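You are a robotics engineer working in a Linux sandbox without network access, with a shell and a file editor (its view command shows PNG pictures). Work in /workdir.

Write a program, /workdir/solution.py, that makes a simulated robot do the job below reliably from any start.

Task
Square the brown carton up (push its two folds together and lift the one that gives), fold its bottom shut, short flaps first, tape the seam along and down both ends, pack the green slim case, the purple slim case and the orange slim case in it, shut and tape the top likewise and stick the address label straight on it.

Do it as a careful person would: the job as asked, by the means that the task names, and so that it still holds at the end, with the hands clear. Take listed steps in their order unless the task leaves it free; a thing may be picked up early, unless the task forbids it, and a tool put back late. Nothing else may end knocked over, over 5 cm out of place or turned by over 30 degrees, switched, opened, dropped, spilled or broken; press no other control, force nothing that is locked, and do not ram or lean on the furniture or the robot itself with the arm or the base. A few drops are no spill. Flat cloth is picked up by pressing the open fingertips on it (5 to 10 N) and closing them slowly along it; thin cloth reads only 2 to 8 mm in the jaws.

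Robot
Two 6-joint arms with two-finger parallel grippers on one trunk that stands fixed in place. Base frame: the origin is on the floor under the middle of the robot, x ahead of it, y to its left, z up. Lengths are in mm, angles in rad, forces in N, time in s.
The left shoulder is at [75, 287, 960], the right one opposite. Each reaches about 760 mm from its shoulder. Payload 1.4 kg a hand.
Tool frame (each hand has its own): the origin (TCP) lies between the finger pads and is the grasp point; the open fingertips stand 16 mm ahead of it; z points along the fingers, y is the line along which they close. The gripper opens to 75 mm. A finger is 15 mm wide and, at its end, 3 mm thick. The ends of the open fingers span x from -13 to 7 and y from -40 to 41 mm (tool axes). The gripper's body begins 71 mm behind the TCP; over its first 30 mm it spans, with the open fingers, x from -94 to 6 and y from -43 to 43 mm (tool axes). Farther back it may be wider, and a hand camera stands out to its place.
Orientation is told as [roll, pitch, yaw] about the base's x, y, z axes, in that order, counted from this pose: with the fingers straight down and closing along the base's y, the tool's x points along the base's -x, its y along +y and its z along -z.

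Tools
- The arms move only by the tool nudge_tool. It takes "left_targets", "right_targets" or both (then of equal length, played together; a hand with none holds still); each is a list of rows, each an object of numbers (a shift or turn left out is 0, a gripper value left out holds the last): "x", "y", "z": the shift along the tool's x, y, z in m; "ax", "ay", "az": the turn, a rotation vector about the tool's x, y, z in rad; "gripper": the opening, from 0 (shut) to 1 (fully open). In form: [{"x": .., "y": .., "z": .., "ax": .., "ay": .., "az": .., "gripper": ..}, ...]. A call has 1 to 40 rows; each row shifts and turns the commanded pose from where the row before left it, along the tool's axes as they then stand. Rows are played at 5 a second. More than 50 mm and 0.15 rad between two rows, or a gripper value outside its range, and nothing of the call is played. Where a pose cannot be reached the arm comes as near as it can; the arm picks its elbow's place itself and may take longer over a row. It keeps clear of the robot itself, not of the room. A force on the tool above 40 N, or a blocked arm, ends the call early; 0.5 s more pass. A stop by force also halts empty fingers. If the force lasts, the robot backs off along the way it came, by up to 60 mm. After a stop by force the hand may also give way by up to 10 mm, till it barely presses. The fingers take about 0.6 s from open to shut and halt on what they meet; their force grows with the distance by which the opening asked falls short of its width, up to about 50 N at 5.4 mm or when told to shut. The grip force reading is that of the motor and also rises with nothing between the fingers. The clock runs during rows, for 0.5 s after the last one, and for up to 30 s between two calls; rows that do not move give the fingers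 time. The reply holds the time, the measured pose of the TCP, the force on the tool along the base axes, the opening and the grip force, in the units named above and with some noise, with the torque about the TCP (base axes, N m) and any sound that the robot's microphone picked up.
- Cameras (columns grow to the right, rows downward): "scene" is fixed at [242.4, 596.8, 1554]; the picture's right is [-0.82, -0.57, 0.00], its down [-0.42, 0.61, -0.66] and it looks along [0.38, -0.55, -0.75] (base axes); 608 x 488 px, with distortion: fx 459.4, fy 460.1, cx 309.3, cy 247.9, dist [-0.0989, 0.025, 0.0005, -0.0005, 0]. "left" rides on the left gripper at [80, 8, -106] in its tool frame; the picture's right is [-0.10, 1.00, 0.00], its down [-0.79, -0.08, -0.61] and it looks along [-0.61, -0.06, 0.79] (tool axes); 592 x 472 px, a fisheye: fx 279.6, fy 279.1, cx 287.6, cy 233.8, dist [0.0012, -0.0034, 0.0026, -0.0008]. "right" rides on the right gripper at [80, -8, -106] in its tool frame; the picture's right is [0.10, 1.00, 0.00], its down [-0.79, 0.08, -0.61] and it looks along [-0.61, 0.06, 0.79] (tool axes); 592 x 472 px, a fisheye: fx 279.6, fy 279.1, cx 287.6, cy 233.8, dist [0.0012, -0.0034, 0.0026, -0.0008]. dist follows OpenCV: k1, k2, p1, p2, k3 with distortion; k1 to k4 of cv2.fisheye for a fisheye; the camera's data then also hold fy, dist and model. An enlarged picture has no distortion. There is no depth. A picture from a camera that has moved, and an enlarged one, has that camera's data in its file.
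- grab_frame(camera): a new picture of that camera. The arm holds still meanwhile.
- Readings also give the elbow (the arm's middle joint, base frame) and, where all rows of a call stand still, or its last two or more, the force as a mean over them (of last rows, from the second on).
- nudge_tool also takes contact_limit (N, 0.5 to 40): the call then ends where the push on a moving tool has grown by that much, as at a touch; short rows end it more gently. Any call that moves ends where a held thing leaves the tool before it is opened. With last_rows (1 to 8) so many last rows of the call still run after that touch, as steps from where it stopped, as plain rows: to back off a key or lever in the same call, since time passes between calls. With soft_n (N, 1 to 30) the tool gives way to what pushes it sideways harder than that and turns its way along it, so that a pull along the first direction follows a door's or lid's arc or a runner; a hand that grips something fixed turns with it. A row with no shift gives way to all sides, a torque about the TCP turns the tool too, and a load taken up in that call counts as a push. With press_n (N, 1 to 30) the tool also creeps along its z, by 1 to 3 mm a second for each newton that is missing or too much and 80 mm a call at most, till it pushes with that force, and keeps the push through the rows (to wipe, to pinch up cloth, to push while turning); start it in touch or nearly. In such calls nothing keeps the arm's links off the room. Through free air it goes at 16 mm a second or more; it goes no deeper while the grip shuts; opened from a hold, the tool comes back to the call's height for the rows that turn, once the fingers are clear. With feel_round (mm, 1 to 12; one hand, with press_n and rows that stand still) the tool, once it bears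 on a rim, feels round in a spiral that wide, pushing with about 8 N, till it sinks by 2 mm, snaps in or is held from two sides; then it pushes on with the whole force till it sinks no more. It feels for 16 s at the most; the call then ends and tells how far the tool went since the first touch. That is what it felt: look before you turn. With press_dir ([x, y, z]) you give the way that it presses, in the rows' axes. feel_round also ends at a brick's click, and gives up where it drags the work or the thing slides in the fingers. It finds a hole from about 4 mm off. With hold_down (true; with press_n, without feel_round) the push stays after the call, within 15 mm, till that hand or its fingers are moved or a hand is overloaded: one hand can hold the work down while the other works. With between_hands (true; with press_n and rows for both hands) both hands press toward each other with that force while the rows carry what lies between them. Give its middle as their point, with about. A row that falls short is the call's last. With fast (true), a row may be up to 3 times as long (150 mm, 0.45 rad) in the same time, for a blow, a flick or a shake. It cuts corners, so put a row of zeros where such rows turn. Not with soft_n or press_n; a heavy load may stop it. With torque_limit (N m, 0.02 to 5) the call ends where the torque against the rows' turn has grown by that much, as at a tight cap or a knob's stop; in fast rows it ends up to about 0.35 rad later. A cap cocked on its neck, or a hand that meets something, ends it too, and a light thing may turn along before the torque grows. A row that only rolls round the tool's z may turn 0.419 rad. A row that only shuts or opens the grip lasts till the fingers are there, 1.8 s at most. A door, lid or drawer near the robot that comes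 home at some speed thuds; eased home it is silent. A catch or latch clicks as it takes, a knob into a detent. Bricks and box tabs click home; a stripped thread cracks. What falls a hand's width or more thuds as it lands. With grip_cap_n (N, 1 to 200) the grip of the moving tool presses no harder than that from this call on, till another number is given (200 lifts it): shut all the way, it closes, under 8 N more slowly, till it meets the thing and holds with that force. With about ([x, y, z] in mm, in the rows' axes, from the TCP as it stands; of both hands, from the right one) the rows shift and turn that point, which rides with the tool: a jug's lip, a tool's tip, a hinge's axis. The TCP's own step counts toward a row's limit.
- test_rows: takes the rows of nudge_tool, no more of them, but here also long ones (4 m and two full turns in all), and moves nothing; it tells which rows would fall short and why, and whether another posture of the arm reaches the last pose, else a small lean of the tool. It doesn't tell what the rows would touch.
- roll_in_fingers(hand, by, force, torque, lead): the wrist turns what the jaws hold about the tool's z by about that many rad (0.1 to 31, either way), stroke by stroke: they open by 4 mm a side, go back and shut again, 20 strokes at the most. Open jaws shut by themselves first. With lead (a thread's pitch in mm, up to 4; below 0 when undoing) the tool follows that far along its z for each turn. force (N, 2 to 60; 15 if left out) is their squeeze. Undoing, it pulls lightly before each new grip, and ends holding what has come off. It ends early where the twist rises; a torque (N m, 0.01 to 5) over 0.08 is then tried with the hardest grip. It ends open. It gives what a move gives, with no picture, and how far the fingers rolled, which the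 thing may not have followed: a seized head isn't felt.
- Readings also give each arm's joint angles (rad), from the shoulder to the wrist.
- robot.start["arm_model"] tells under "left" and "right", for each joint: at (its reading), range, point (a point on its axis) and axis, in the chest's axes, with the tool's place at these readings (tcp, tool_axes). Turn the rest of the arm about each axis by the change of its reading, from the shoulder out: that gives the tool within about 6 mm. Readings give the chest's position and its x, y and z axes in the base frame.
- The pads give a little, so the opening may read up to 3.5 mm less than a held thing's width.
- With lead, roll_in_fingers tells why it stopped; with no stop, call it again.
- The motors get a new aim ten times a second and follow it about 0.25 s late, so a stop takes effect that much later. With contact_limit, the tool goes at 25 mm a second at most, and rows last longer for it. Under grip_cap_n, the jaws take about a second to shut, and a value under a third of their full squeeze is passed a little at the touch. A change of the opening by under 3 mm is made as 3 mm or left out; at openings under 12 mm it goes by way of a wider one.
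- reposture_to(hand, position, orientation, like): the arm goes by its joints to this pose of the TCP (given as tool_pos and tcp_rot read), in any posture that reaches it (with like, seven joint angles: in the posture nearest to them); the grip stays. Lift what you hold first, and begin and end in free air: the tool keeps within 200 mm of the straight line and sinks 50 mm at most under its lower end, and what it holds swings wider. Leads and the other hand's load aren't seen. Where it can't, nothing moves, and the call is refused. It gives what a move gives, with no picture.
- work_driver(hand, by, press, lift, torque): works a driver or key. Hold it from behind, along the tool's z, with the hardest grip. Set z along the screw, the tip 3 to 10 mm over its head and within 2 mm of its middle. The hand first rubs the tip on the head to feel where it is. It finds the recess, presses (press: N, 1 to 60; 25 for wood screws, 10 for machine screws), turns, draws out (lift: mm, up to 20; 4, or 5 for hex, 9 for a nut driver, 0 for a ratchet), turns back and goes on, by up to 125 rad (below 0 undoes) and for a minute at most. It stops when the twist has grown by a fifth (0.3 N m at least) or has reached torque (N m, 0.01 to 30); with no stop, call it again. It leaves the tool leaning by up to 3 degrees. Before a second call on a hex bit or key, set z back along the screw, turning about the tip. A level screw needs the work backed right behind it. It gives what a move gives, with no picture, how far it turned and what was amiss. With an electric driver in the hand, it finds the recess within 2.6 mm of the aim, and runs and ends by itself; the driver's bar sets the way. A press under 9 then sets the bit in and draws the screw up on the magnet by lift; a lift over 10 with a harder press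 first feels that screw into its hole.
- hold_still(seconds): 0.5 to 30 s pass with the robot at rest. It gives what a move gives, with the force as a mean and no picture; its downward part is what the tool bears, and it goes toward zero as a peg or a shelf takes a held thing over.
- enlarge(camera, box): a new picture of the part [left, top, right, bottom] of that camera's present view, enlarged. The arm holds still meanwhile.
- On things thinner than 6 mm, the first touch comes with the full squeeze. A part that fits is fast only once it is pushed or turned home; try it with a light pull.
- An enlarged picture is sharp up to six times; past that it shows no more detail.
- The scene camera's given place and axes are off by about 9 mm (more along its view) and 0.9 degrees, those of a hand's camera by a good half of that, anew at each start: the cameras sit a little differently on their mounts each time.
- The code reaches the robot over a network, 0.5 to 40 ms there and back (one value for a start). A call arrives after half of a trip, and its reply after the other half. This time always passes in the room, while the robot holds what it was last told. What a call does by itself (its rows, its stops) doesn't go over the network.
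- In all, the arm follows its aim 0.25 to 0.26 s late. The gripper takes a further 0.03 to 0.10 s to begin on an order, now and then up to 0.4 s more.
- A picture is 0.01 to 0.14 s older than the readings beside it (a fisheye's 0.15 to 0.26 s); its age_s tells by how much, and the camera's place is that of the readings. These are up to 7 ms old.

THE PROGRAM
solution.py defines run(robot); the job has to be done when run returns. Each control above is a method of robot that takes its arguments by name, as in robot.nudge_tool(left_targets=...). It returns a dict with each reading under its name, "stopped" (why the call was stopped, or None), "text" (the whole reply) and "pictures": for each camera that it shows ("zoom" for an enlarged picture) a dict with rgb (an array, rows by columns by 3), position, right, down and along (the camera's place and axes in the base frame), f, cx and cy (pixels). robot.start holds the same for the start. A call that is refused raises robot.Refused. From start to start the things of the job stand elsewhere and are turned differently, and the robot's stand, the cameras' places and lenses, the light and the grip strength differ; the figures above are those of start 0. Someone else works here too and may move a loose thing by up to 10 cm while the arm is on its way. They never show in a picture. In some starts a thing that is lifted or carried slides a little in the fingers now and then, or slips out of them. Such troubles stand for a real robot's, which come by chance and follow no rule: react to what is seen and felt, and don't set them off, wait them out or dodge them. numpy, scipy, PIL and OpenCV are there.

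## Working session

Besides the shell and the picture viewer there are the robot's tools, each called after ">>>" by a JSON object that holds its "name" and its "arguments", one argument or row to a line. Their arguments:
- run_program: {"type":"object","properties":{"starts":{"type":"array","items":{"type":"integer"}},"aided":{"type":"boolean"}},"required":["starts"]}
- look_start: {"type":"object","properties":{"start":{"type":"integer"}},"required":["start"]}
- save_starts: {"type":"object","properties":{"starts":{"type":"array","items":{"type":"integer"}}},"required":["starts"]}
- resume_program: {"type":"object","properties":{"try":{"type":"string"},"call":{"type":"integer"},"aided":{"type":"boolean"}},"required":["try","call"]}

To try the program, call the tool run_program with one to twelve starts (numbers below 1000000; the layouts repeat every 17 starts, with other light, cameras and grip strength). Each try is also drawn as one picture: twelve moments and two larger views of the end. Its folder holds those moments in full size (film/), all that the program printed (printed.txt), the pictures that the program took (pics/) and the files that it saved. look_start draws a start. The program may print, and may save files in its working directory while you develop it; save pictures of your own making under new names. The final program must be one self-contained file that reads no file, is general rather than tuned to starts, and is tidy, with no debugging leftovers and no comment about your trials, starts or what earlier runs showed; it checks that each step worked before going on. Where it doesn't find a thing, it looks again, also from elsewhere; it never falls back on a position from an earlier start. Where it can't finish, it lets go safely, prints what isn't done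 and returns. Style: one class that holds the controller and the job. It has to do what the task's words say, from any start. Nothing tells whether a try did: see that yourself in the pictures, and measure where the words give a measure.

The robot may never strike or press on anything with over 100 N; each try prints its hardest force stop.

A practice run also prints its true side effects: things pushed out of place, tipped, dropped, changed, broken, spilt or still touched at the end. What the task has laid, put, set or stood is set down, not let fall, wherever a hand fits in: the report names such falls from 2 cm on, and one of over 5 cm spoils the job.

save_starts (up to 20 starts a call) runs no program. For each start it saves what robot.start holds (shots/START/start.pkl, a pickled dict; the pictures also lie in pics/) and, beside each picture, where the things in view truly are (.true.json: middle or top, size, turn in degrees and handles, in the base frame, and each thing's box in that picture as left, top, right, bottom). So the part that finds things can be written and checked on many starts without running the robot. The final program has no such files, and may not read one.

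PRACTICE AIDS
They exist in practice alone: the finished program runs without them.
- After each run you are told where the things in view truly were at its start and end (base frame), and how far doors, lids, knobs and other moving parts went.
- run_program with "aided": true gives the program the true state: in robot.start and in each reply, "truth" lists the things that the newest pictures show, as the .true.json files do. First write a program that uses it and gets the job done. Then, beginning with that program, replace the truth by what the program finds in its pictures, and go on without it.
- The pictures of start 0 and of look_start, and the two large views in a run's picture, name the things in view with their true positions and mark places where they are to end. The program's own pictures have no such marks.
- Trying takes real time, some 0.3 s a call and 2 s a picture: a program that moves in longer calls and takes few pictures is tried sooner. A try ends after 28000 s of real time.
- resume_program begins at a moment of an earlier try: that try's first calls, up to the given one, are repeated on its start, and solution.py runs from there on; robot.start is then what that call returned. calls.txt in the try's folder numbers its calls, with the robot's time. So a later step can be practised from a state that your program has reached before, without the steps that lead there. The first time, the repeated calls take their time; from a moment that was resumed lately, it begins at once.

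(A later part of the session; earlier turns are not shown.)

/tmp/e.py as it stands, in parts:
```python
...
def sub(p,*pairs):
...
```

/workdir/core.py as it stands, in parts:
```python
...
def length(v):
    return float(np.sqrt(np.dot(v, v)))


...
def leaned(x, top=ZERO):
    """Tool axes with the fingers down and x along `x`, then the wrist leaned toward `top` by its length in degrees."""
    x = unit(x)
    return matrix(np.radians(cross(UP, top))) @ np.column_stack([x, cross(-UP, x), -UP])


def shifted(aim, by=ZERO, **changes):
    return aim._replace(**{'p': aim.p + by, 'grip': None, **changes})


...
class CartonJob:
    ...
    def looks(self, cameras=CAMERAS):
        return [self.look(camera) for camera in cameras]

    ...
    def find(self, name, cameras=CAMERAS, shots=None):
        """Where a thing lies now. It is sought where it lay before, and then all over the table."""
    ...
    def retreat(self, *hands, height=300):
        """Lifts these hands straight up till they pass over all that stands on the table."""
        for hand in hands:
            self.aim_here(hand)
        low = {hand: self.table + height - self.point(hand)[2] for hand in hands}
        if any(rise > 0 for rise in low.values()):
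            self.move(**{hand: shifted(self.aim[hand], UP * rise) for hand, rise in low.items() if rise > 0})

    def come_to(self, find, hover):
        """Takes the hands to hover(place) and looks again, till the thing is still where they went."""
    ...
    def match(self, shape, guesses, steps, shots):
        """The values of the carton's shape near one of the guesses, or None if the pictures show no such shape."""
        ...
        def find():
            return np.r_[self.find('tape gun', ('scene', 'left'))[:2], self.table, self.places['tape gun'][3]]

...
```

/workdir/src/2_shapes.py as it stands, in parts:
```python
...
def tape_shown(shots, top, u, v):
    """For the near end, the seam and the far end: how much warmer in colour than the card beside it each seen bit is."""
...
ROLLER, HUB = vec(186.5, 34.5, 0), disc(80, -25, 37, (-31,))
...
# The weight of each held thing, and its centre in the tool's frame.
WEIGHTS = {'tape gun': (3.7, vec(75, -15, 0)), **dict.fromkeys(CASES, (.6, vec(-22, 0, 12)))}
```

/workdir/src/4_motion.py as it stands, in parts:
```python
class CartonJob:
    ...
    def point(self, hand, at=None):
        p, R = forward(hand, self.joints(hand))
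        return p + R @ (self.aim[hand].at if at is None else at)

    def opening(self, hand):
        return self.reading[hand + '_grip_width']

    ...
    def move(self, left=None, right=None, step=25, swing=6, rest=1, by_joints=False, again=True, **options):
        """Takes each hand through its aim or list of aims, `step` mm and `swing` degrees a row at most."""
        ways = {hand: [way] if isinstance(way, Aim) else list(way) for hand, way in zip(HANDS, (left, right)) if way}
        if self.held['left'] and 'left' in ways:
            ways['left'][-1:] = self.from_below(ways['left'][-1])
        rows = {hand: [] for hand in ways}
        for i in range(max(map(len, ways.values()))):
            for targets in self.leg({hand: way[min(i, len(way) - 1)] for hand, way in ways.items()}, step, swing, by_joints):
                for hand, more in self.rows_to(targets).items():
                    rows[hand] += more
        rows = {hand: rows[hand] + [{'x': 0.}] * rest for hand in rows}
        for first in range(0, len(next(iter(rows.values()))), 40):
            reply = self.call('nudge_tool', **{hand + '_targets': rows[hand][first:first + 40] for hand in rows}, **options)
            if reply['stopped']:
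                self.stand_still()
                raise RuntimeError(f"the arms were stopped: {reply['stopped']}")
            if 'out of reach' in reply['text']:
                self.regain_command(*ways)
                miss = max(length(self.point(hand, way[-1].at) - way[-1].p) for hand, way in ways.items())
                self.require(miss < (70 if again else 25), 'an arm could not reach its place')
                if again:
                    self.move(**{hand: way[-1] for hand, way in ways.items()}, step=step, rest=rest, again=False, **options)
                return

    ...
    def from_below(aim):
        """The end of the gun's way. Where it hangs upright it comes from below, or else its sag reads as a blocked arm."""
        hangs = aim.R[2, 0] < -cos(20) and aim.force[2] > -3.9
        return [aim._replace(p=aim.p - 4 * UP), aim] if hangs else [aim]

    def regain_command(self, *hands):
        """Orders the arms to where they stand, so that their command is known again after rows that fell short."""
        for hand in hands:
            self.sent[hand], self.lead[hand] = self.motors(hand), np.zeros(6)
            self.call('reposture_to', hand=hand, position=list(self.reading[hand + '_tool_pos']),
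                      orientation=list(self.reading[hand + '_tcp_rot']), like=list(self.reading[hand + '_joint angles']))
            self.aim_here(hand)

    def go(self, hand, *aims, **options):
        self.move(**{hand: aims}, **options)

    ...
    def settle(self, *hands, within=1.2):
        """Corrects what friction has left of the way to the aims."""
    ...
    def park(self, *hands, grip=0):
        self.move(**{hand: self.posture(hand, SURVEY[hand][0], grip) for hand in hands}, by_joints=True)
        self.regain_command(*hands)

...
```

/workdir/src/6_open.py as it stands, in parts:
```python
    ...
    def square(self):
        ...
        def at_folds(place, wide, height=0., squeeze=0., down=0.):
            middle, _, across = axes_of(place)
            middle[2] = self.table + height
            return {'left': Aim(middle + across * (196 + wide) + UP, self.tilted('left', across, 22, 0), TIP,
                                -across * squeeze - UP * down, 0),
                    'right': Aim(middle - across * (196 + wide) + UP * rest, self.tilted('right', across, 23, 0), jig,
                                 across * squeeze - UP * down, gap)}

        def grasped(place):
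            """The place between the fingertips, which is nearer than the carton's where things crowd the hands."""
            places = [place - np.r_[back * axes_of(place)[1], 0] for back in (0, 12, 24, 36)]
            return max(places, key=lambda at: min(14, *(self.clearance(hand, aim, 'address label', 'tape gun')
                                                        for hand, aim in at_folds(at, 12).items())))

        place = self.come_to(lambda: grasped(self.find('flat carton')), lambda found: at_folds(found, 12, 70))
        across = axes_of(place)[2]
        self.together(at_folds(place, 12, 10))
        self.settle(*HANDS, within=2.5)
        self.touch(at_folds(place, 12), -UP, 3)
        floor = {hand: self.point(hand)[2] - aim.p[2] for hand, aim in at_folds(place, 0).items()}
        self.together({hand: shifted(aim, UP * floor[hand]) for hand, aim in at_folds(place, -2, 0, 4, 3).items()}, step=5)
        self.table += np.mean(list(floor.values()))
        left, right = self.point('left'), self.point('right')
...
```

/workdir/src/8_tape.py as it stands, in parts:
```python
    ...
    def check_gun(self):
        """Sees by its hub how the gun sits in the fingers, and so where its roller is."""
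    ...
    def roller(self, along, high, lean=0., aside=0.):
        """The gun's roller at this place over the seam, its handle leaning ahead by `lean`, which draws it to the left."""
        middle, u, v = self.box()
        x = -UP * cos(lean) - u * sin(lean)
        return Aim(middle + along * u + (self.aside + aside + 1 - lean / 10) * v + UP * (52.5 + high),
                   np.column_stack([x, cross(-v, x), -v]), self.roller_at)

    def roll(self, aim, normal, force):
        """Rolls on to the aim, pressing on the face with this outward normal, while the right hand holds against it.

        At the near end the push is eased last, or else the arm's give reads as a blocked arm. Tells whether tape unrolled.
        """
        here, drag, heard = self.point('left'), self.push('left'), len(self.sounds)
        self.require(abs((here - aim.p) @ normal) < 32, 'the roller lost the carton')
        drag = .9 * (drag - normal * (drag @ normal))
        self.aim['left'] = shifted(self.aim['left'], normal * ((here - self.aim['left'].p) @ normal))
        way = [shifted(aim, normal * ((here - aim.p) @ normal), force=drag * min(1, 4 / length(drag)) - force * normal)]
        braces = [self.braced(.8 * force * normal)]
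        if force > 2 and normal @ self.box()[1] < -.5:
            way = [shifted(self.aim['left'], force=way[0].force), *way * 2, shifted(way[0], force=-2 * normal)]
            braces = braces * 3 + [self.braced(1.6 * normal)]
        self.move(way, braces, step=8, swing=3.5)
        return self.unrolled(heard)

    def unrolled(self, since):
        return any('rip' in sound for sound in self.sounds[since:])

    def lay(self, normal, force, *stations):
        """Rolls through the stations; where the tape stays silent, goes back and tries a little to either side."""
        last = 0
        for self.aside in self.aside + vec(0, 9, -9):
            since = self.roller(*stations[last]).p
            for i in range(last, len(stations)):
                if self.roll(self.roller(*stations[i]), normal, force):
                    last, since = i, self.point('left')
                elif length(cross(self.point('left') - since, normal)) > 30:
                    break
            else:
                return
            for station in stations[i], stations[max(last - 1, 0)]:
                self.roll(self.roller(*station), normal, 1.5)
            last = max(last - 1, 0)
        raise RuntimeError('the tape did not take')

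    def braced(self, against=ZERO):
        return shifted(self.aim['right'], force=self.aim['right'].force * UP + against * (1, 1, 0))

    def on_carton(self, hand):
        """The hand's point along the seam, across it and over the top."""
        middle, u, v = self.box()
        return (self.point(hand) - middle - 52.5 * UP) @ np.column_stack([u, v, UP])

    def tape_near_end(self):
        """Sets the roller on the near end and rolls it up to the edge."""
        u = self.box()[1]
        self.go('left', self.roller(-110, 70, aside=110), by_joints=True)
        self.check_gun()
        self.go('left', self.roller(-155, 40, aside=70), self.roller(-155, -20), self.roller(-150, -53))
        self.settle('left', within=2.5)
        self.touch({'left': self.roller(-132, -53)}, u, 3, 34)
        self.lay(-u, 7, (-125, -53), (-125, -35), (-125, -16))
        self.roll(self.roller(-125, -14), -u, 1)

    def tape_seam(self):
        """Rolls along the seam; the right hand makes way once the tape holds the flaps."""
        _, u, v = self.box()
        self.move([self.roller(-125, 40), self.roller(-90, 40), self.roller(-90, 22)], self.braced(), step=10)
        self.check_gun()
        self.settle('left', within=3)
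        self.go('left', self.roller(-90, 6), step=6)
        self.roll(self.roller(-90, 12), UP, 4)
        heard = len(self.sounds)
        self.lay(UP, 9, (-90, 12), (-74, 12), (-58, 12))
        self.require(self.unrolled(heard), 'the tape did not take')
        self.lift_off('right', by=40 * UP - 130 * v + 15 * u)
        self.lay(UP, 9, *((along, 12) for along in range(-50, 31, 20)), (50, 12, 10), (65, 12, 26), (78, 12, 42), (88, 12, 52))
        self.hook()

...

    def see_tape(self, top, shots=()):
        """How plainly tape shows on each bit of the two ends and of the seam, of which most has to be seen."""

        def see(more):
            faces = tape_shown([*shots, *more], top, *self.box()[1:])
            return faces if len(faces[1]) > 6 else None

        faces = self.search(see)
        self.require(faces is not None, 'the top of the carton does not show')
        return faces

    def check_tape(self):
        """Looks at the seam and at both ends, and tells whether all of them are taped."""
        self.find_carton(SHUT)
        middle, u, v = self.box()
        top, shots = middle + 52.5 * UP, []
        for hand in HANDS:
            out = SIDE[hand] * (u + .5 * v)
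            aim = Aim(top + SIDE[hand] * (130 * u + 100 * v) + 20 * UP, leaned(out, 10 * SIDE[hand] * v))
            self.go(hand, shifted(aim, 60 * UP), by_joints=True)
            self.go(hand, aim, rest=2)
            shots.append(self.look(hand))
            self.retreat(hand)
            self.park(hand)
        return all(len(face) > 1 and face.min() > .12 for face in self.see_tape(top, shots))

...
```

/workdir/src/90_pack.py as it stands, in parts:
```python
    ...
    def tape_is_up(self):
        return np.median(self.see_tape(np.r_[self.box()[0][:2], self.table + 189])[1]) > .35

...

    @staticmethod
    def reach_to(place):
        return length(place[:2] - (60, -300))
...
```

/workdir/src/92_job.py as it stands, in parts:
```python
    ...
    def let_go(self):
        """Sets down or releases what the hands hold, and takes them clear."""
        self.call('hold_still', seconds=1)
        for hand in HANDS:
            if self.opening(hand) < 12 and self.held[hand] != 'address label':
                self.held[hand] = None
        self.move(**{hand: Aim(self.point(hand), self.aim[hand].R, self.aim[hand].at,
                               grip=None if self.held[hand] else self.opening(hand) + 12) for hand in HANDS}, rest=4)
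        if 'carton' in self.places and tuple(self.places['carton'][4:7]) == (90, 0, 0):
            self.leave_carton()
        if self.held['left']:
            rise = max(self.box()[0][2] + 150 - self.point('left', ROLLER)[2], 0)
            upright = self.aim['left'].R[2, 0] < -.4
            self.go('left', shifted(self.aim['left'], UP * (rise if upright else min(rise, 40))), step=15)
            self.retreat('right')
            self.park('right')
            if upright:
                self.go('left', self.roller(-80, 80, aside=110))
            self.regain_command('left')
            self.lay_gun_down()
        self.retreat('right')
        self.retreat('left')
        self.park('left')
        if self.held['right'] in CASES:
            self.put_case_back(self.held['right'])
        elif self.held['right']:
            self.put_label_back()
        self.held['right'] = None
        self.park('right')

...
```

```bash
cd /workdir/dev; cat e.py | head -20; python3 - <<'E'
from e import *
sub('8_tape.py',
('    def tape_near_end(self):','    def tape_seam(self):'),
'''    def tape_near_end(self):
        """Rolls up the near end and onto the top. That is one move, since at rest there the sag reads as a blocked arm."""
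        u = self.box()[1]
        self.go('left', self.roller(-110, 70, aside=110), by_joints=True)
        self.check_gun()
        for self.aside, entry in (0, 70), (-9, 0), (9, 0):
            stations = ((-155, -20, 0), (-148, -56, 0), (-146, -56, 0), (-133, -56, 1),
                        *((-121, high, 7) for high in (-56, -56, *range(-56, -11, 5), -11)), (-121, -11, 1), (-125, 40, 0), (-90, 40, 0))
            way = [self.roller(-155, 40, aside=entry),
                   *(shifted(self.roller(along, high, aside=-3), force=push * u) for along, high, push in stations),
                   self.roller(-90, 20), shifted(self.roller(-90, 14), force=-2 * UP)]
            heard = len(self.sounds)
            self.move(way, [self.braced(-.8 * aim.force) for aim in way], step=30)
            if self.unrolled(heard):
                return
        raise RuntimeError('the tape did not take')

''',
'''        self.move([self.roller(-125, 40), self.roller(-90, 40), self.roller(-90, 22)], self.braced(), step=10)
        self.check_gun()
        self.settle('left', within=3)
        self.go('left', self.roller(-90, 6), step=6)
''','''        self.check_gun()
''',
"(-90, 12), (-74, 12), (-58, 12))","(-90, 12), (-74, 12), (-58, 12), (-56, 12))",
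('        """Rolls on to the aim, pressing','        here, drag'),
'''        """Rolls on to the aim, pressing on the face with this outward normal, and tells whether tape unrolled."""
''',
('        way = [shifted(aim, normal * ((here - aim.p)','        return self.unrolled(heard)'),
'''        self.move(shifted(aim, normal * ((here - aim.p) @ normal), force=drag * min(1, 4 / length(drag)) - force * normal),
                  self.braced(.8 * force * normal), step=8, swing=3.5)
''',
"self.roll(self.roller(*station), normal, 1.5)","self.roll(self.roller(*station), normal, 2)",
('    def see_tape(self','    def check_tape(self):'),
'''    def see_tape(self, top, shots=()):
        """Looks down on the carton, and tells how plainly tape shows on each bit of the two ends and of the seam."""
        _, u, v = self.box()
        for aside in (90, 110):
            self.go('right', Aim(top - aside * v + (aside - 20) * UP, leaned(v - .6 * u)), by_joints=True, rest=2)
            shots = [*shots, *self.looks(('right', 'scene'))]
            self.park('right')
            faces = tape_shown(shots, top, u, v)
            if len(faces[1]) > 6:
                return faces
        raise RuntimeError('the top of the carton does not show')

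''')
sub('90_pack.py',"189])[1]) > .35","189])[1]) > .25")
sub('4_motion.py',
'''        if self.held['left'] and 'left' in ways:
            ways['left'][-1:] = self.from_below(ways['left'][-1])
''','',
('    @staticmethod\n    def from_below','    def regain_command'),'')
sub('2_shapes.py',"(3.7, vec(75","(4.3, vec(75")
sub('92_job.py',
('        self.move(**{hand: Aim(self.point(hand)',"        if 'carton' in self.places"),
'''        ways = {hand: [Aim(self.point(hand), self.aim[hand].R, self.aim[hand].at,
                           grip=None if self.held[hand] else self.opening(hand) + 12)] for hand in HANDS}
        upright = self.held['left'] and self.aim['left'].R[2, 0] < -.4
        if self.held['left']:
            rise = np.clip(self.box()[0][2] + 150 - self.point('left', ROLLER)[2], 0, 200 if upright else 40)
            aside = upright * max(110 - self.on_carton('left')[1], 0) * self.box()[2]
            ways['left'] += [shifted(ways['left'][0], by) for by in (rise * UP, rise * UP + aside)]
        self.move(**ways, step=15, rest=4)
''',
('''            rise = max(self.box()[0][2] + 150''',"            self.retreat('right')"),'')
E
sed -n 1,32p ../src/92_job.py; T=/workdir/dev/T; $T 113_start41 84 135 | grep -v "^#.* r p" | cut -c1-130 | head -50
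```

```text
import re,glob
def sub(p,*pairs):
    p='/workdir/src/'+p; s=open(p).read()
    for a,b in zip(pairs[::2],pairs[1::2]):
        if isinstance(a,tuple):
            i=s.index(a[0]); j=s.index(a[1],i) if a[1] else len(s); s=s[:i]+b+s[j:]
        else:
            assert a in s,(p,a[:70]); s=s.replace(a,b)
    open(p,'w').write(s)

    # ---- The job ----

    def let_go(self):
        """Sets down or releases what the hands hold, and takes them clear."""
        self.call('hold_still', seconds=1)
        for hand in HANDS:
            if self.opening(hand) < 12 and self.held[hand] != 'address label':
                self.held[hand] = None
        ways = {hand: [Aim(self.point(hand), self.aim[hand].R, self.aim[hand].at,
                           grip=None if self.held[hand] else self.opening(hand) + 12)] for hand in HANDS}
        upright = self.held['left'] and self.aim['left'].R[2, 0] < -.4
        if self.held['left']:
            rise = np.clip(self.box()[0][2] + 150 - self.point('left', ROLLER)[2], 0, 200 if upright else 40)
            aside = upright * max(110 - self.on_carton('left')[1], 0) * self.box()[2]
            ways['left'] += [shifted(ways['left'][0], by) for by in (rise * UP, rise * UP + aside)]
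        self.move(**ways, step=15, rest=4)
        if 'carton' in self.places and tuple(self.places['carton'][4:7]) == (90, 0, 0):
            self.leave_carton()
        if self.held['left']:
            self.retreat('right')
            self.park('right')
            if upright:
                self.go('left', self.roller(-80, 80, aside=110))
            self.regain_command('left')
            self.lay_gun_down()
        self.retreat('right')
        self.retreat('left')
        self.park('left')
        if self.held['right'] in CASES:
            self.put_case_back(self.held['right'])
        elif self.held['right']:
#88 come_to l p[438,336,811] e[0,0,4] r[0,0,0] F[0,0,-2] g0 m0.46
spot flat carton [428,129,736,0] d[-17,-4,1] q0.94
#92 come_to l p[406,340,804] e[1,3,-3] r[1,0,0] F[0,0,1] g0 m0.55
spot flat carton [430,128,734,-2] d[-14,-5,-1] q0.93
#96 come_to l p[435,338,810] e[-2,2,3] r[1,0,0] F[0,-1,-1] g0 m0.46
spot flat carton [428,128,736,-1] d[-17,-5,0] q0.94
#100 come_to l p[407,340,803] e[1,3,-4] r[0,0,0] F[0,0,2] g0 m0.54
spot flat carton [431,128,736,-2] d[-14,-5,-1] q0.92
== ERR #103 a thing kept moving ['square:1003', 'come_to:908'] TRUE [444,133,747,-1] B l0 r-0 f0 b0 sq2 T l0 r-0 f0 b
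#105 let_go l p[404,341,801] e[-2,1,-2] r[0,0,-1] F[0,0,1] g12 m0.55
#107 retreat l p[403,342,1038] e[-1,1,2] r[2,-12,5] F[0,0,-1] g12 m-0.40
#108 park l p[212,463,1018] e[-1,1,4] r[1,0,0] F[2,1,-2] g0 m0.45
== CK 111 let_go TRUE [444,133,747,-1] B l0 r-0 f0 b0 sq2 T l0 r-0 f0 b t177
spot flat carton [432,128,734,0] d[-13,-5,1] q0.91
-- drag_flat None
spot flat carton [433,129,735,-2] d[-12,-4,0] q0.91
#118 come_to l p[437,335,810] e[-1,-2,3] r[0,0,0] F[0,0,-1] g0 m0.46
spot flat carton [429,128,735,-1] d[-15,-5,0] q0.94
#122 come_to l p[408,339,804] e[0,2,-3] r[1,0,0] F[0,0,1] g0 m0.54
spot flat carton [430,129,734,-2] d[-14,-4,-1] q0.92
#126 come_to l p[436,339,808] e[-2,2,1] r[1,0,0] F[0,-1,-1] g0 m0.45
spot flat carton [428,128,736,-1] d[-17,-5,0] q0.93
#130 come_to l p[409,339,802] e[1,3,-5] r[1,0,0] F[0,0,2] g0 m0.54
spot flat carton [430,129,736,-2] d[-14,-4,-1] q0.91
== ERR #133 a thing kept moving ['square:1003', 'come_to:908'] TRUE [444,133,747,-1] B l0 r-0 f0 b0 sq2 T l0 r-0 f0 b
#135 let_go l p[413,343,800] e[4,4,-2] r[1,-1,0] F[0,0,1] g12 m0.54
```

```bash
cd /workdir/dev; python3 - <<'E'
from e import *
sub('6_open.py',
"place = self.come_to(lambda: grasped(self.find('flat carton')), lambda found: at_folds(found, 12, 70))",
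"place = grasped(self.come_to(lambda: self.find('flat carton'), lambda found: at_folds(grasped(found), 12, 70)))")
E
T=/workdir/dev/T; $T 113_start43 145 165 | cut -c1-130 | head -30;  $T 113_start43 575 700 | grep "spot\|--\|==\|draw_case\|come_to\|touch.*F.*-[4-9]" | cut -c1-130 | head -70
```

```text
#151 come_to l p[525,414,867] e[2,-5,-3] r[1,-3,-1] F[0,1,1] g60 m-0.26
spot tape gun [508,412,727,16] d[-4,-7,0] q0.94
#154 take_gun l p[527,415,796] e[0,-2,1] r[1,0,0] F[0,0,0] g60 m0.01
#159 take_gun l p[513,415,751] e[-14,-3,-9] r[-1,4,0] F[2,0,2] g60 m0.11
== ERR #163 the hand did not get down round the handle of the tape gun ['slide_gun:1289', 'take_gun:1275'] TRUE [463,75,876,9] B l
#165 let_go l p[538,422,774] e[2,2,5] r[0,-2,0] F[0,0,-1] g72 m-0.26
#165 let_go r p[272,-253,1011] e[0,0,2] r[0,-1,0] F[1,0,-2] g12 m0.35
-- take_case None
-- put_case None
-- look_inside [np.float64(43.24524502050115)]
spot purple case [425,-268,735,-80] d[-20,-5,-1] q0.96
spot purple case [425,-268,736,-80] d[-20,-5,-1] q0.96
#608 come_to r p[430,-288,862] e[2,2,1] r[0,-1,0] F[0,0,-1] g68 m0.43
spot purple case [424,-264,731,-80] d[-21,-1,-1] q0.96
-- take_case None
-- put_case None
-- look_inside [np.float64(-28.83112216669595), np.float64(42.22359267393193)]
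-- look_inside [np.float64(-58.0049349267863), np.float64(65.33725604975326)]
spot orange case [567,-233,730,-92] d[-15,-6,-2] q0.78
spot orange case [566,-233,730,-93] d[-16,-6,-3] q0.80
#652 come_to r p[563,-255,859] e[-2,0,-2] r[0,0,0] F[0,0,0] g68 m0.21
spot orange case [566,-230,725,-92] d[-16,-3,-2] q0.97
== ERR #655 the orange case lies out of reach ['take_case:1586'] TRUE [398,27,792,1] B l90 r90 f90 b90 sq90 T l-1 r-1 f-1 b-1
== CK 663 let_go TRUE [398,27,792,1] B l90 r90 f90 b90 sq90 T l-1 r-1 f-1 b-1 t928
spot address label [705,-224,731,-22] d[-22,-9,-1] q0.92
-- look_inside [np.float64(-64.70868419951657), np.float64(58.01614322881962)]
spot orange case [561,-235,731,87] d[-21,-8,-3] q0.76
spot orange case [562,-235,731,-92] d[-20,-8,-2] q0.79
#684 come_to r p[559,-257,859] e[-2,0,-1] r[0,0,0] F[0,0,0] g68 m0.15
spot orange case [573,-227,731,-92] d[-9,0,-2] q0.97
== ERR #687 the orange case lies out of reach ['take_case:1586'] TRUE [398,27,792,1] B l90 r90 f90 b90 sq90 T l-1 r-1 f-1 b-1
== CK 695 let_go TRUE [398,27,792,1] B l90 r90 f90 b90 sq90 T l-1 r-1 f-1 b-1 t960
spot address label [706,-226,730,-21] d[-21,-11,0] q0.93
```

```bash
cd /workdir; sed -n '/^#154/,/^#165/p' runs/113_start43/trace.txt | cut -c1-170; T=dev/T; $T 113_start43 695 760 | grep "spot\|--\|==\|draw_case\|come_to" | cut -c1-130 | head -20; $T 113_start43 1006 1075 | grep -v "^#.* l p" | cut -c1-130 | head -60
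```

```text
#154 t279 take_gun:1271<slide_gun:1289<g:143 l p[527,415,796] e[0,-2,1] r[1,0,0] F[0,0,0] g60 m0.01
#155 t280 settle:743<take_gun:1272<slide_gun:1289<g:143 l p[529,416,793] e[2,-1,-2] r[0,0,0] F[0,0,0] g60 m0.01
#156 t281 settle:743<take_gun:1272<slide_gun:1289<g:143 l p[526,418,794] e[-2,1,0] r[0,0,0] F[0,0,0] g60 m0.01
#157 t282 settle:743<take_gun:1272<slide_gun:1289<g:143 l p[525,418,795] e[-2,0,0] r[0,0,0] F[0,0,0] g60 m0.01
#158 t283 settle:743<take_gun:1272<slide_gun:1289<g:143 l p[537,421,793] e[10,3,-2] r[0,-2,0] F[-1,0,1] g60 m0.01
#159 t284 take_gun:1273<slide_gun:1289<g:143 l p[513,415,751] e[-14,-3,-9] r[-1,4,0] F[2,0,2] g60 m0.11
#160 t285 settle:743<take_gun:1274<slide_gun:1289<g:143 l p[534,420,759] e[7,3,-1] r[0,-1,0] F[-1,0,0] g60 m0.11
#161 t286 settle:743<take_gun:1274<slide_gun:1289<g:143 l p[523,417,752] e[-4,-1,-8] r[0,1,0] F[0,0,2] g60 m0.11
#162 t287 settle:743<take_gun:1274<slide_gun:1289<g:143 l p[524,417,758] e[-3,0,-2] r[0,1,0] F[0,0,0] g60 m0.11
#163 t288 settle:743<take_gun:1274<slide_gun:1289<g:143 l p[535,420,769] e[8,2,9] r[0,-2,0] F[-1,0,-2] g60 m0.11
== ERR #163 the hand did not get down round the handle of the tape gun ['slide_gun:1289', 'take_gun:1275'] TRUE [463,75,876,9] B l-0 r0 f-1 b-1 sq86 T l0 r1 f-0 b1
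#165 t291 let_go:1798<g:143<attempt:1832 l p[538,422,774] e[2,2,5] r[0,-2,0] F[0,0,-1] g72 m-0.26
-- look_inside [np.float64(-60.834029853592774), np.float64(61.509360618536704)]
spot orange case [564,-235,733,-92] d[-18,-8,-2] q0.74
spot orange case [566,-235,730,-92] d[-16,-8,-2] q0.78
#716 come_to r p[566,-255,859] e[0,3,-2] r[0,0,0] F[0,0,0] g68 m0.05
spot orange case [584,-225,742,-91] d[2,2,-1] q0.97
#720 come_to r p[584,-245,859] e[0,2,-2] r[0,0,0] F[0,0,0] g68 m0.21
spot orange case [554,-232,721,-91] d[-28,-5,-1] q0.96
#724 come_to r p[555,-254,862] e[1,0,1] r[0,-1,0] F[0,0,0] g68 m0.10
spot orange case [567,-231,727,-91] d[-15,-4,-1] q0.95
-- take_case None
-- put_case None
-- look_inside [np.float64(-59.60941485794837), np.float64(-5.495418495768582), np.float64(62.49821520309933)]
== CK 753 pack TRUE [398,27,792,1] B l90 r90 f90 b90 sq90 T l-2 r-2 f-1 b-1 t1027
spot tape gun [391,337,738,100] d[-11,-4,0] q0.70
-- slide_gun None
#1006 search r p[273,-253,1012] e[0,-1,1] r[0,0,-1] F[1,0,-1] g0 m0.36
-- check_tape True
== CK 1006 seal TRUE [394,61,792,27] B l90 r90 f90 b90 sq90 T l90 r90 f90 b90 t1361
#1010 retreat r p[275,-252,1035] e[3,1,0] r[0,0,0] F[-1,-1,1] g0 m0.32
#1011 search r p[230,-366,999] e[-1,-1,2] r[0,0,0] F[1,0,-2] g0 m0.17
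spot address label [704,-222,733,-22] d[-23,-7,-1] q0.65
#1015 search r p[272,-253,1033] e[-1,0,-2] r[0,1,0] F[0,0,1] g0 m0.32
#1016 search r p[271,-252,1012] e[-2,0,2] r[0,0,0] F[1,0,-1] g0 m0.36
#1017 come_to r p[627,-189,870] e[-1,2,1] r[0,0,0] F[0,0,0] g30 m0.74
spot address label [707,-225,731,-22] d[-20,-10,-1] q0.53
#1021 take_label r p[632,-195,815] e[-3,1,-3] r[0,1,0] F[2,0,0] g30 m0.56
#1026 take_label r p[672,-209,821] e[4,0,11] r[1,-1,0] F[0,0,-1] g30 m0.57
#1031 take_label r p[666,-209,804] e[-2,1,-6] r[0,1,0] F[0,0,1] g0 m0.57
#1032 take_label r p[640,-201,925] e[-5,-1,-15] r[0,2,0] F[0,0,2] g0 m0.62
-- take_label None
follow#1034 standing [377,54,787,26,90,90,90,90,90] q [0.96] l [0.0] TRUE [394,61,792,27] B l90 r90 f90 b90 sq90 T l90 r90 f90 b90
#1035 lay_label r p[318,74,932] e[-2,0,-3] r[0,0,0] F[1,0,0] g0 m0.60
follow#1037 standing [377,56,787,26,90,90,90,90,90] q [0.96] l [0.0] TRUE [394,61,792,27] B l90 r90 f90 b90 sq90 T l90 r90 f90 b90
== ERR #1048 the label is not in the fingers ['lay_label:1747', 'label_in_fingers:1732'] TRUE [394,61,792,27] B l90 r90 f90 b90 sq
#1050 let_go r p[317,75,932] e[-1,0,-2] r[0,0,0] F[0,0,0] g12 m0.60
#1051 retreat r p[317,76,1036] e[0,1,1] r[1,0,0] F[0,0,0] g12 m0.60
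#1055 park r p[265,-258,1024] e[-1,-1,2] r[0,-1,0] F[1,1,-2] g0 m0.35
== CK 1056 let_go TRUE [394,61,792,27] B l90 r90 f90 b90 sq90 T l90 r90 f90 b90 t1425
spot address label [706,-226,730,-23] d[-21,-11,-2] q0.62
#1060 come_to r p[629,-192,874] e[-2,2,4] r[0,0,0] F[2,0,-1] g30 m0.71
spot address label [708,-225,730,-23] d[-19,-10,-2] q0.62
#1064 take_label r p[634,-194,816] e[-2,0,-2] r[0,1,0] F[1,0,0] g30 m0.55
#1067 take_label r p[668,-209,808] e[-1,0,-2] r[0,0,0] F[0,0,0] g30 m0.55
#1069 take_label r p[671,-208,811] e[2,1,1] r[0,0,1] F[-1,0,0] g0 m0.55
#1070 take_label r p[646,-198,928] e[0,0,-11] r[0,1,0] F[-2,0,2] g0 m0.61
-- take_label None
follow#1072 standing [377,56,787,26,90,90,90,90,90] q [0.97] l [0.0] TRUE [394,61,792,27] B l90 r90 f90 b90 sq90 T l90 r90 f90 b90
#1073 lay_label r p[318,77,935] e[-2,1,1] r[0,0,0] F[1,0,0] g0 m0.60
follow#1075 standing [377,56,787,26,90,90,90,90,90] q [0.96] l [0.0] TRUE [394,61,792,27] B l90 r90 f90 b90 sq90 T l90 r90 f90 b90
```

```bash
cd /workdir; python3 - <<'E'
import re,glob,numpy as np,collections
S=collections.defaultdict(list)
for d in sorted(glob.glob('runs/113*')+glob.glob('runs/106*')):
    cur={}; last={}
    for l in open(d+'/trace.txt'):
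        m=re.match(r'#(\d+) t\d+ (\S+) ([lr]) p\[.*?\] e(\[.*?\])',l)
        if not m: continue
        h=m[3]; e=float(np.linalg.norm(eval(m[4])))
        if m[2].startswith('settle'):
            if h not in cur: cur[h]=(m[2].split('<')[1],[last.get(h,0)])
            cur[h][1].append(e)
        else:
            if h in cur: n,es=cur.pop(h); S[n.split(':')[0]].append(es)
            last[h]=e
for n,L in S.items():
    f=np.array([x[-1] for x in L]); print('%-14s n%3d first %.1f final med %.1f >3:%d >5:%d max %.0f iters %.1f'%(n,len(L),np.mean([x[0] for x in L]),np.median(f),(f>3.2).sum(),(f>5).sum(),f.max(),np.mean([len(x)-1 for x in L])))
bad=[np.round(x).astype(int).tolist() for L in S.values() for x in L if x[-1]>5]; print(bad)
E
```

```text
square         n 22 first 3.2 final med 1.6 >3:1 >5:0 max 4 iters 2.0
stand_up       n 37 first 4.7 final med 1.7 >3:0 >5:0 max 3 iters 1.5
take_gun       n 66 first 3.3 final med 1.4 >3:5 >5:4 max 12 iters 2.2
carry          n 80 first 8.2 final med 5.5 >3:70 >5:49 max 11 iters 3.8
fold           n 84 first 6.4 final med 2.2 >3:5 >5:1 max 6 iters 1.8
tape_near_end  n 34 first 11.4 final med 2.4 >3:14 >5:10 max 13 iters 2.6
tape_seam      n 26 first 4.8 final med 2.3 >3:6 >5:4 max 6 iters 2.0
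tape_far_end   n 24 first 4.7 final med 2.0 >3:2 >5:2 max 6 iters 1.5
turn_over      n 21 first 4.2 final med 2.2 >3:0 >5:0 max 2 iters 1.6
take_case      n 33 first 3.0 final med 1.4 >3:2 >5:1 max 11 iters 1.7
put_case       n 29 first 3.9 final med 2.0 >3:2 >5:0 max 4 iters 1.8
spread_cases   n  8 first 2.6 final med 1.4 >3:3 >5:1 max 7 iters 2.4
take_label     n 25 first 6.0 final med 1.7 >3:6 >5:1 max 10 iters 2.6
lay_label      n 11 first 3.3 final med 1.4 >3:2 >5:0 max 4 iters 3.4
slide_gun      n 39 first 9.3 final med 3.2 >3:19 >5:4 max 9 iters 2.4
shove          n 15 first 4.3 final med 2.2 >3:3 >5:0 max 5 iters 2.3
draw_case      n  3 first 3.5 final med 1.4 >3:0 >5:0 max 1 iters 1.3
[[3, 3, 3, 5, 6], [2, 3, 2, 2, 11], [17, 8, 9, 4, 12], [12, 6, 4, 3, 11], [5, 5, 6, 7, 6], [9, 7, 8, 7, 8], [15, 8, 8, 7, 8], [4, 5, 5, 6, 6], [11, 8, 5, 5, 5], [9, 5, 5, 7, 8], [11, 10, 6, 6, 7], [6, 7, 6, 6, 6], [8, 7, 7, 7, 6], [10, 6, 6, 7, 5], [9, 6, 5, 5, 6], [5, 4, 5, 5, 5], [8, 5, 6, 5, 6], [10, 4, 7, 7, 7], [5, 6, 6, 6, 7], [12, 6, 7, 8, 8], [12, 7, 4, 9, 9], [6, 7, 7, 6, 6], [8, 7, 7, 7, 7], [8, 6, 7, 7, 7], [10, 9, 7, 7, 6], [11, 8, 7, 7, 7], [11, 6, 5, 5, 5], [10, 6, 6, 7, 8], [8, 10, 7, 5, 5], [13, 7, 9, 9, 11], [13, 6, 7, 10, 8], [8, 4, 4, 5, 5], [12, 12, 6, 5, 7], [10, 8, 8, 8, 8], [12, 6, 10, 9, 8], [5, 6, 6, 6, 8], [9, 9, 9, 9, 9], [9, 8, 7, 7, 6], [10, 5, 5, 5, 5], [5, 5, 5, 5, 5], [6, 7, 5, 4, 6], [8, 8, 6, 6, 6], [11, 8, 5, 6, 6], [5, 5, 5, 5, 7], [5, 5, 6, 5, 5], [6, 6, 7, 6, 6], [8, 8, 8, 8, 8], [10, 12, 10, 10, 8], [5, 8, 8, 7, 6], [10, 6, 5, 6, 5], [7, 6, 5, 8, 8], [10, 7, 7, 8, 7], [12, 6, 8, 10, 10], [7, 3, 5, 4, 6], [12, 4, 5, 4, 5], [13, 13, 13, 13, 13], [9, 8, 10, 9, 9], [6, 10, 10, 9, 10], [7, 6, 5, 4, 5], [11, 9, 12, 11, 11], [6, 5, 6, 5, 7], [8, 7, 5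, 6, 8], [4, 7, 7, 4, 8], [7, 7, 8, 6, 5], [5, 4, 4, 3, 6], [4, 6, 7, 5, 5], [5, 6, 6, 5, 5], [5, 5, 5, 5, 5], [4, 5, 4, 4, 5], [6, 5, 4, 5, 6], [5, 8, 3, 11, 11], [4, 2, 3, 6, 7], [12, 10, 10, 10, 10], [12, 8, 5, 9, 7], [13, 5, 4, 5, 5], [10, 6, 7, 7, 6], [15, 8, 5, 7, 9]]
```

```bash
cd /workdir; ls src dev; wc -l src/*
```

```text
dev:
F
L
R
S
T
__pycache__
a.png
ba.py
base.py
build.py
cal2.py
clear.py
dd.py
dry.py
e.py
fake.py
fd.py
fitcal.py
fitk.py
gap.py
guns.pk
h.py
job.py
kin.py
kin0.py
l.sh
last.sh
lay.py
lay2.py
lk.py
m0.png
m1.png
m2.png
mo.py
mont.py
ov.py
parks.pk
pv.py
py
rect.py
s1.py
s2.py
s3.py
s4.py
s4a.py
s5.py
sol_full.py
t1.py
t2.py
t3.py
t4.py
t5.py
t7.py
t8.py
t9.py
tab.py
tp.py
tu.py
tu2.py

src:
0_geometry.py
1_vision.py
2_shapes.py
4_motion.py
5_find.py
6_open.py
7_close.py
8_tape.py
90_pack.py
91_label.py
92_job.py
  140 src/0_geometry.py
  143 src/1_vision.py
  244 src/2_shapes.py
  309 src/4_motion.py
   79 src/5_find.py
  236 src/6_open.py
   95 src/7_close.py
  236 src/8_tape.py
  190 src/90_pack.py
  105 src/91_label.py
   71 src/92_job.py
 1848 total
```

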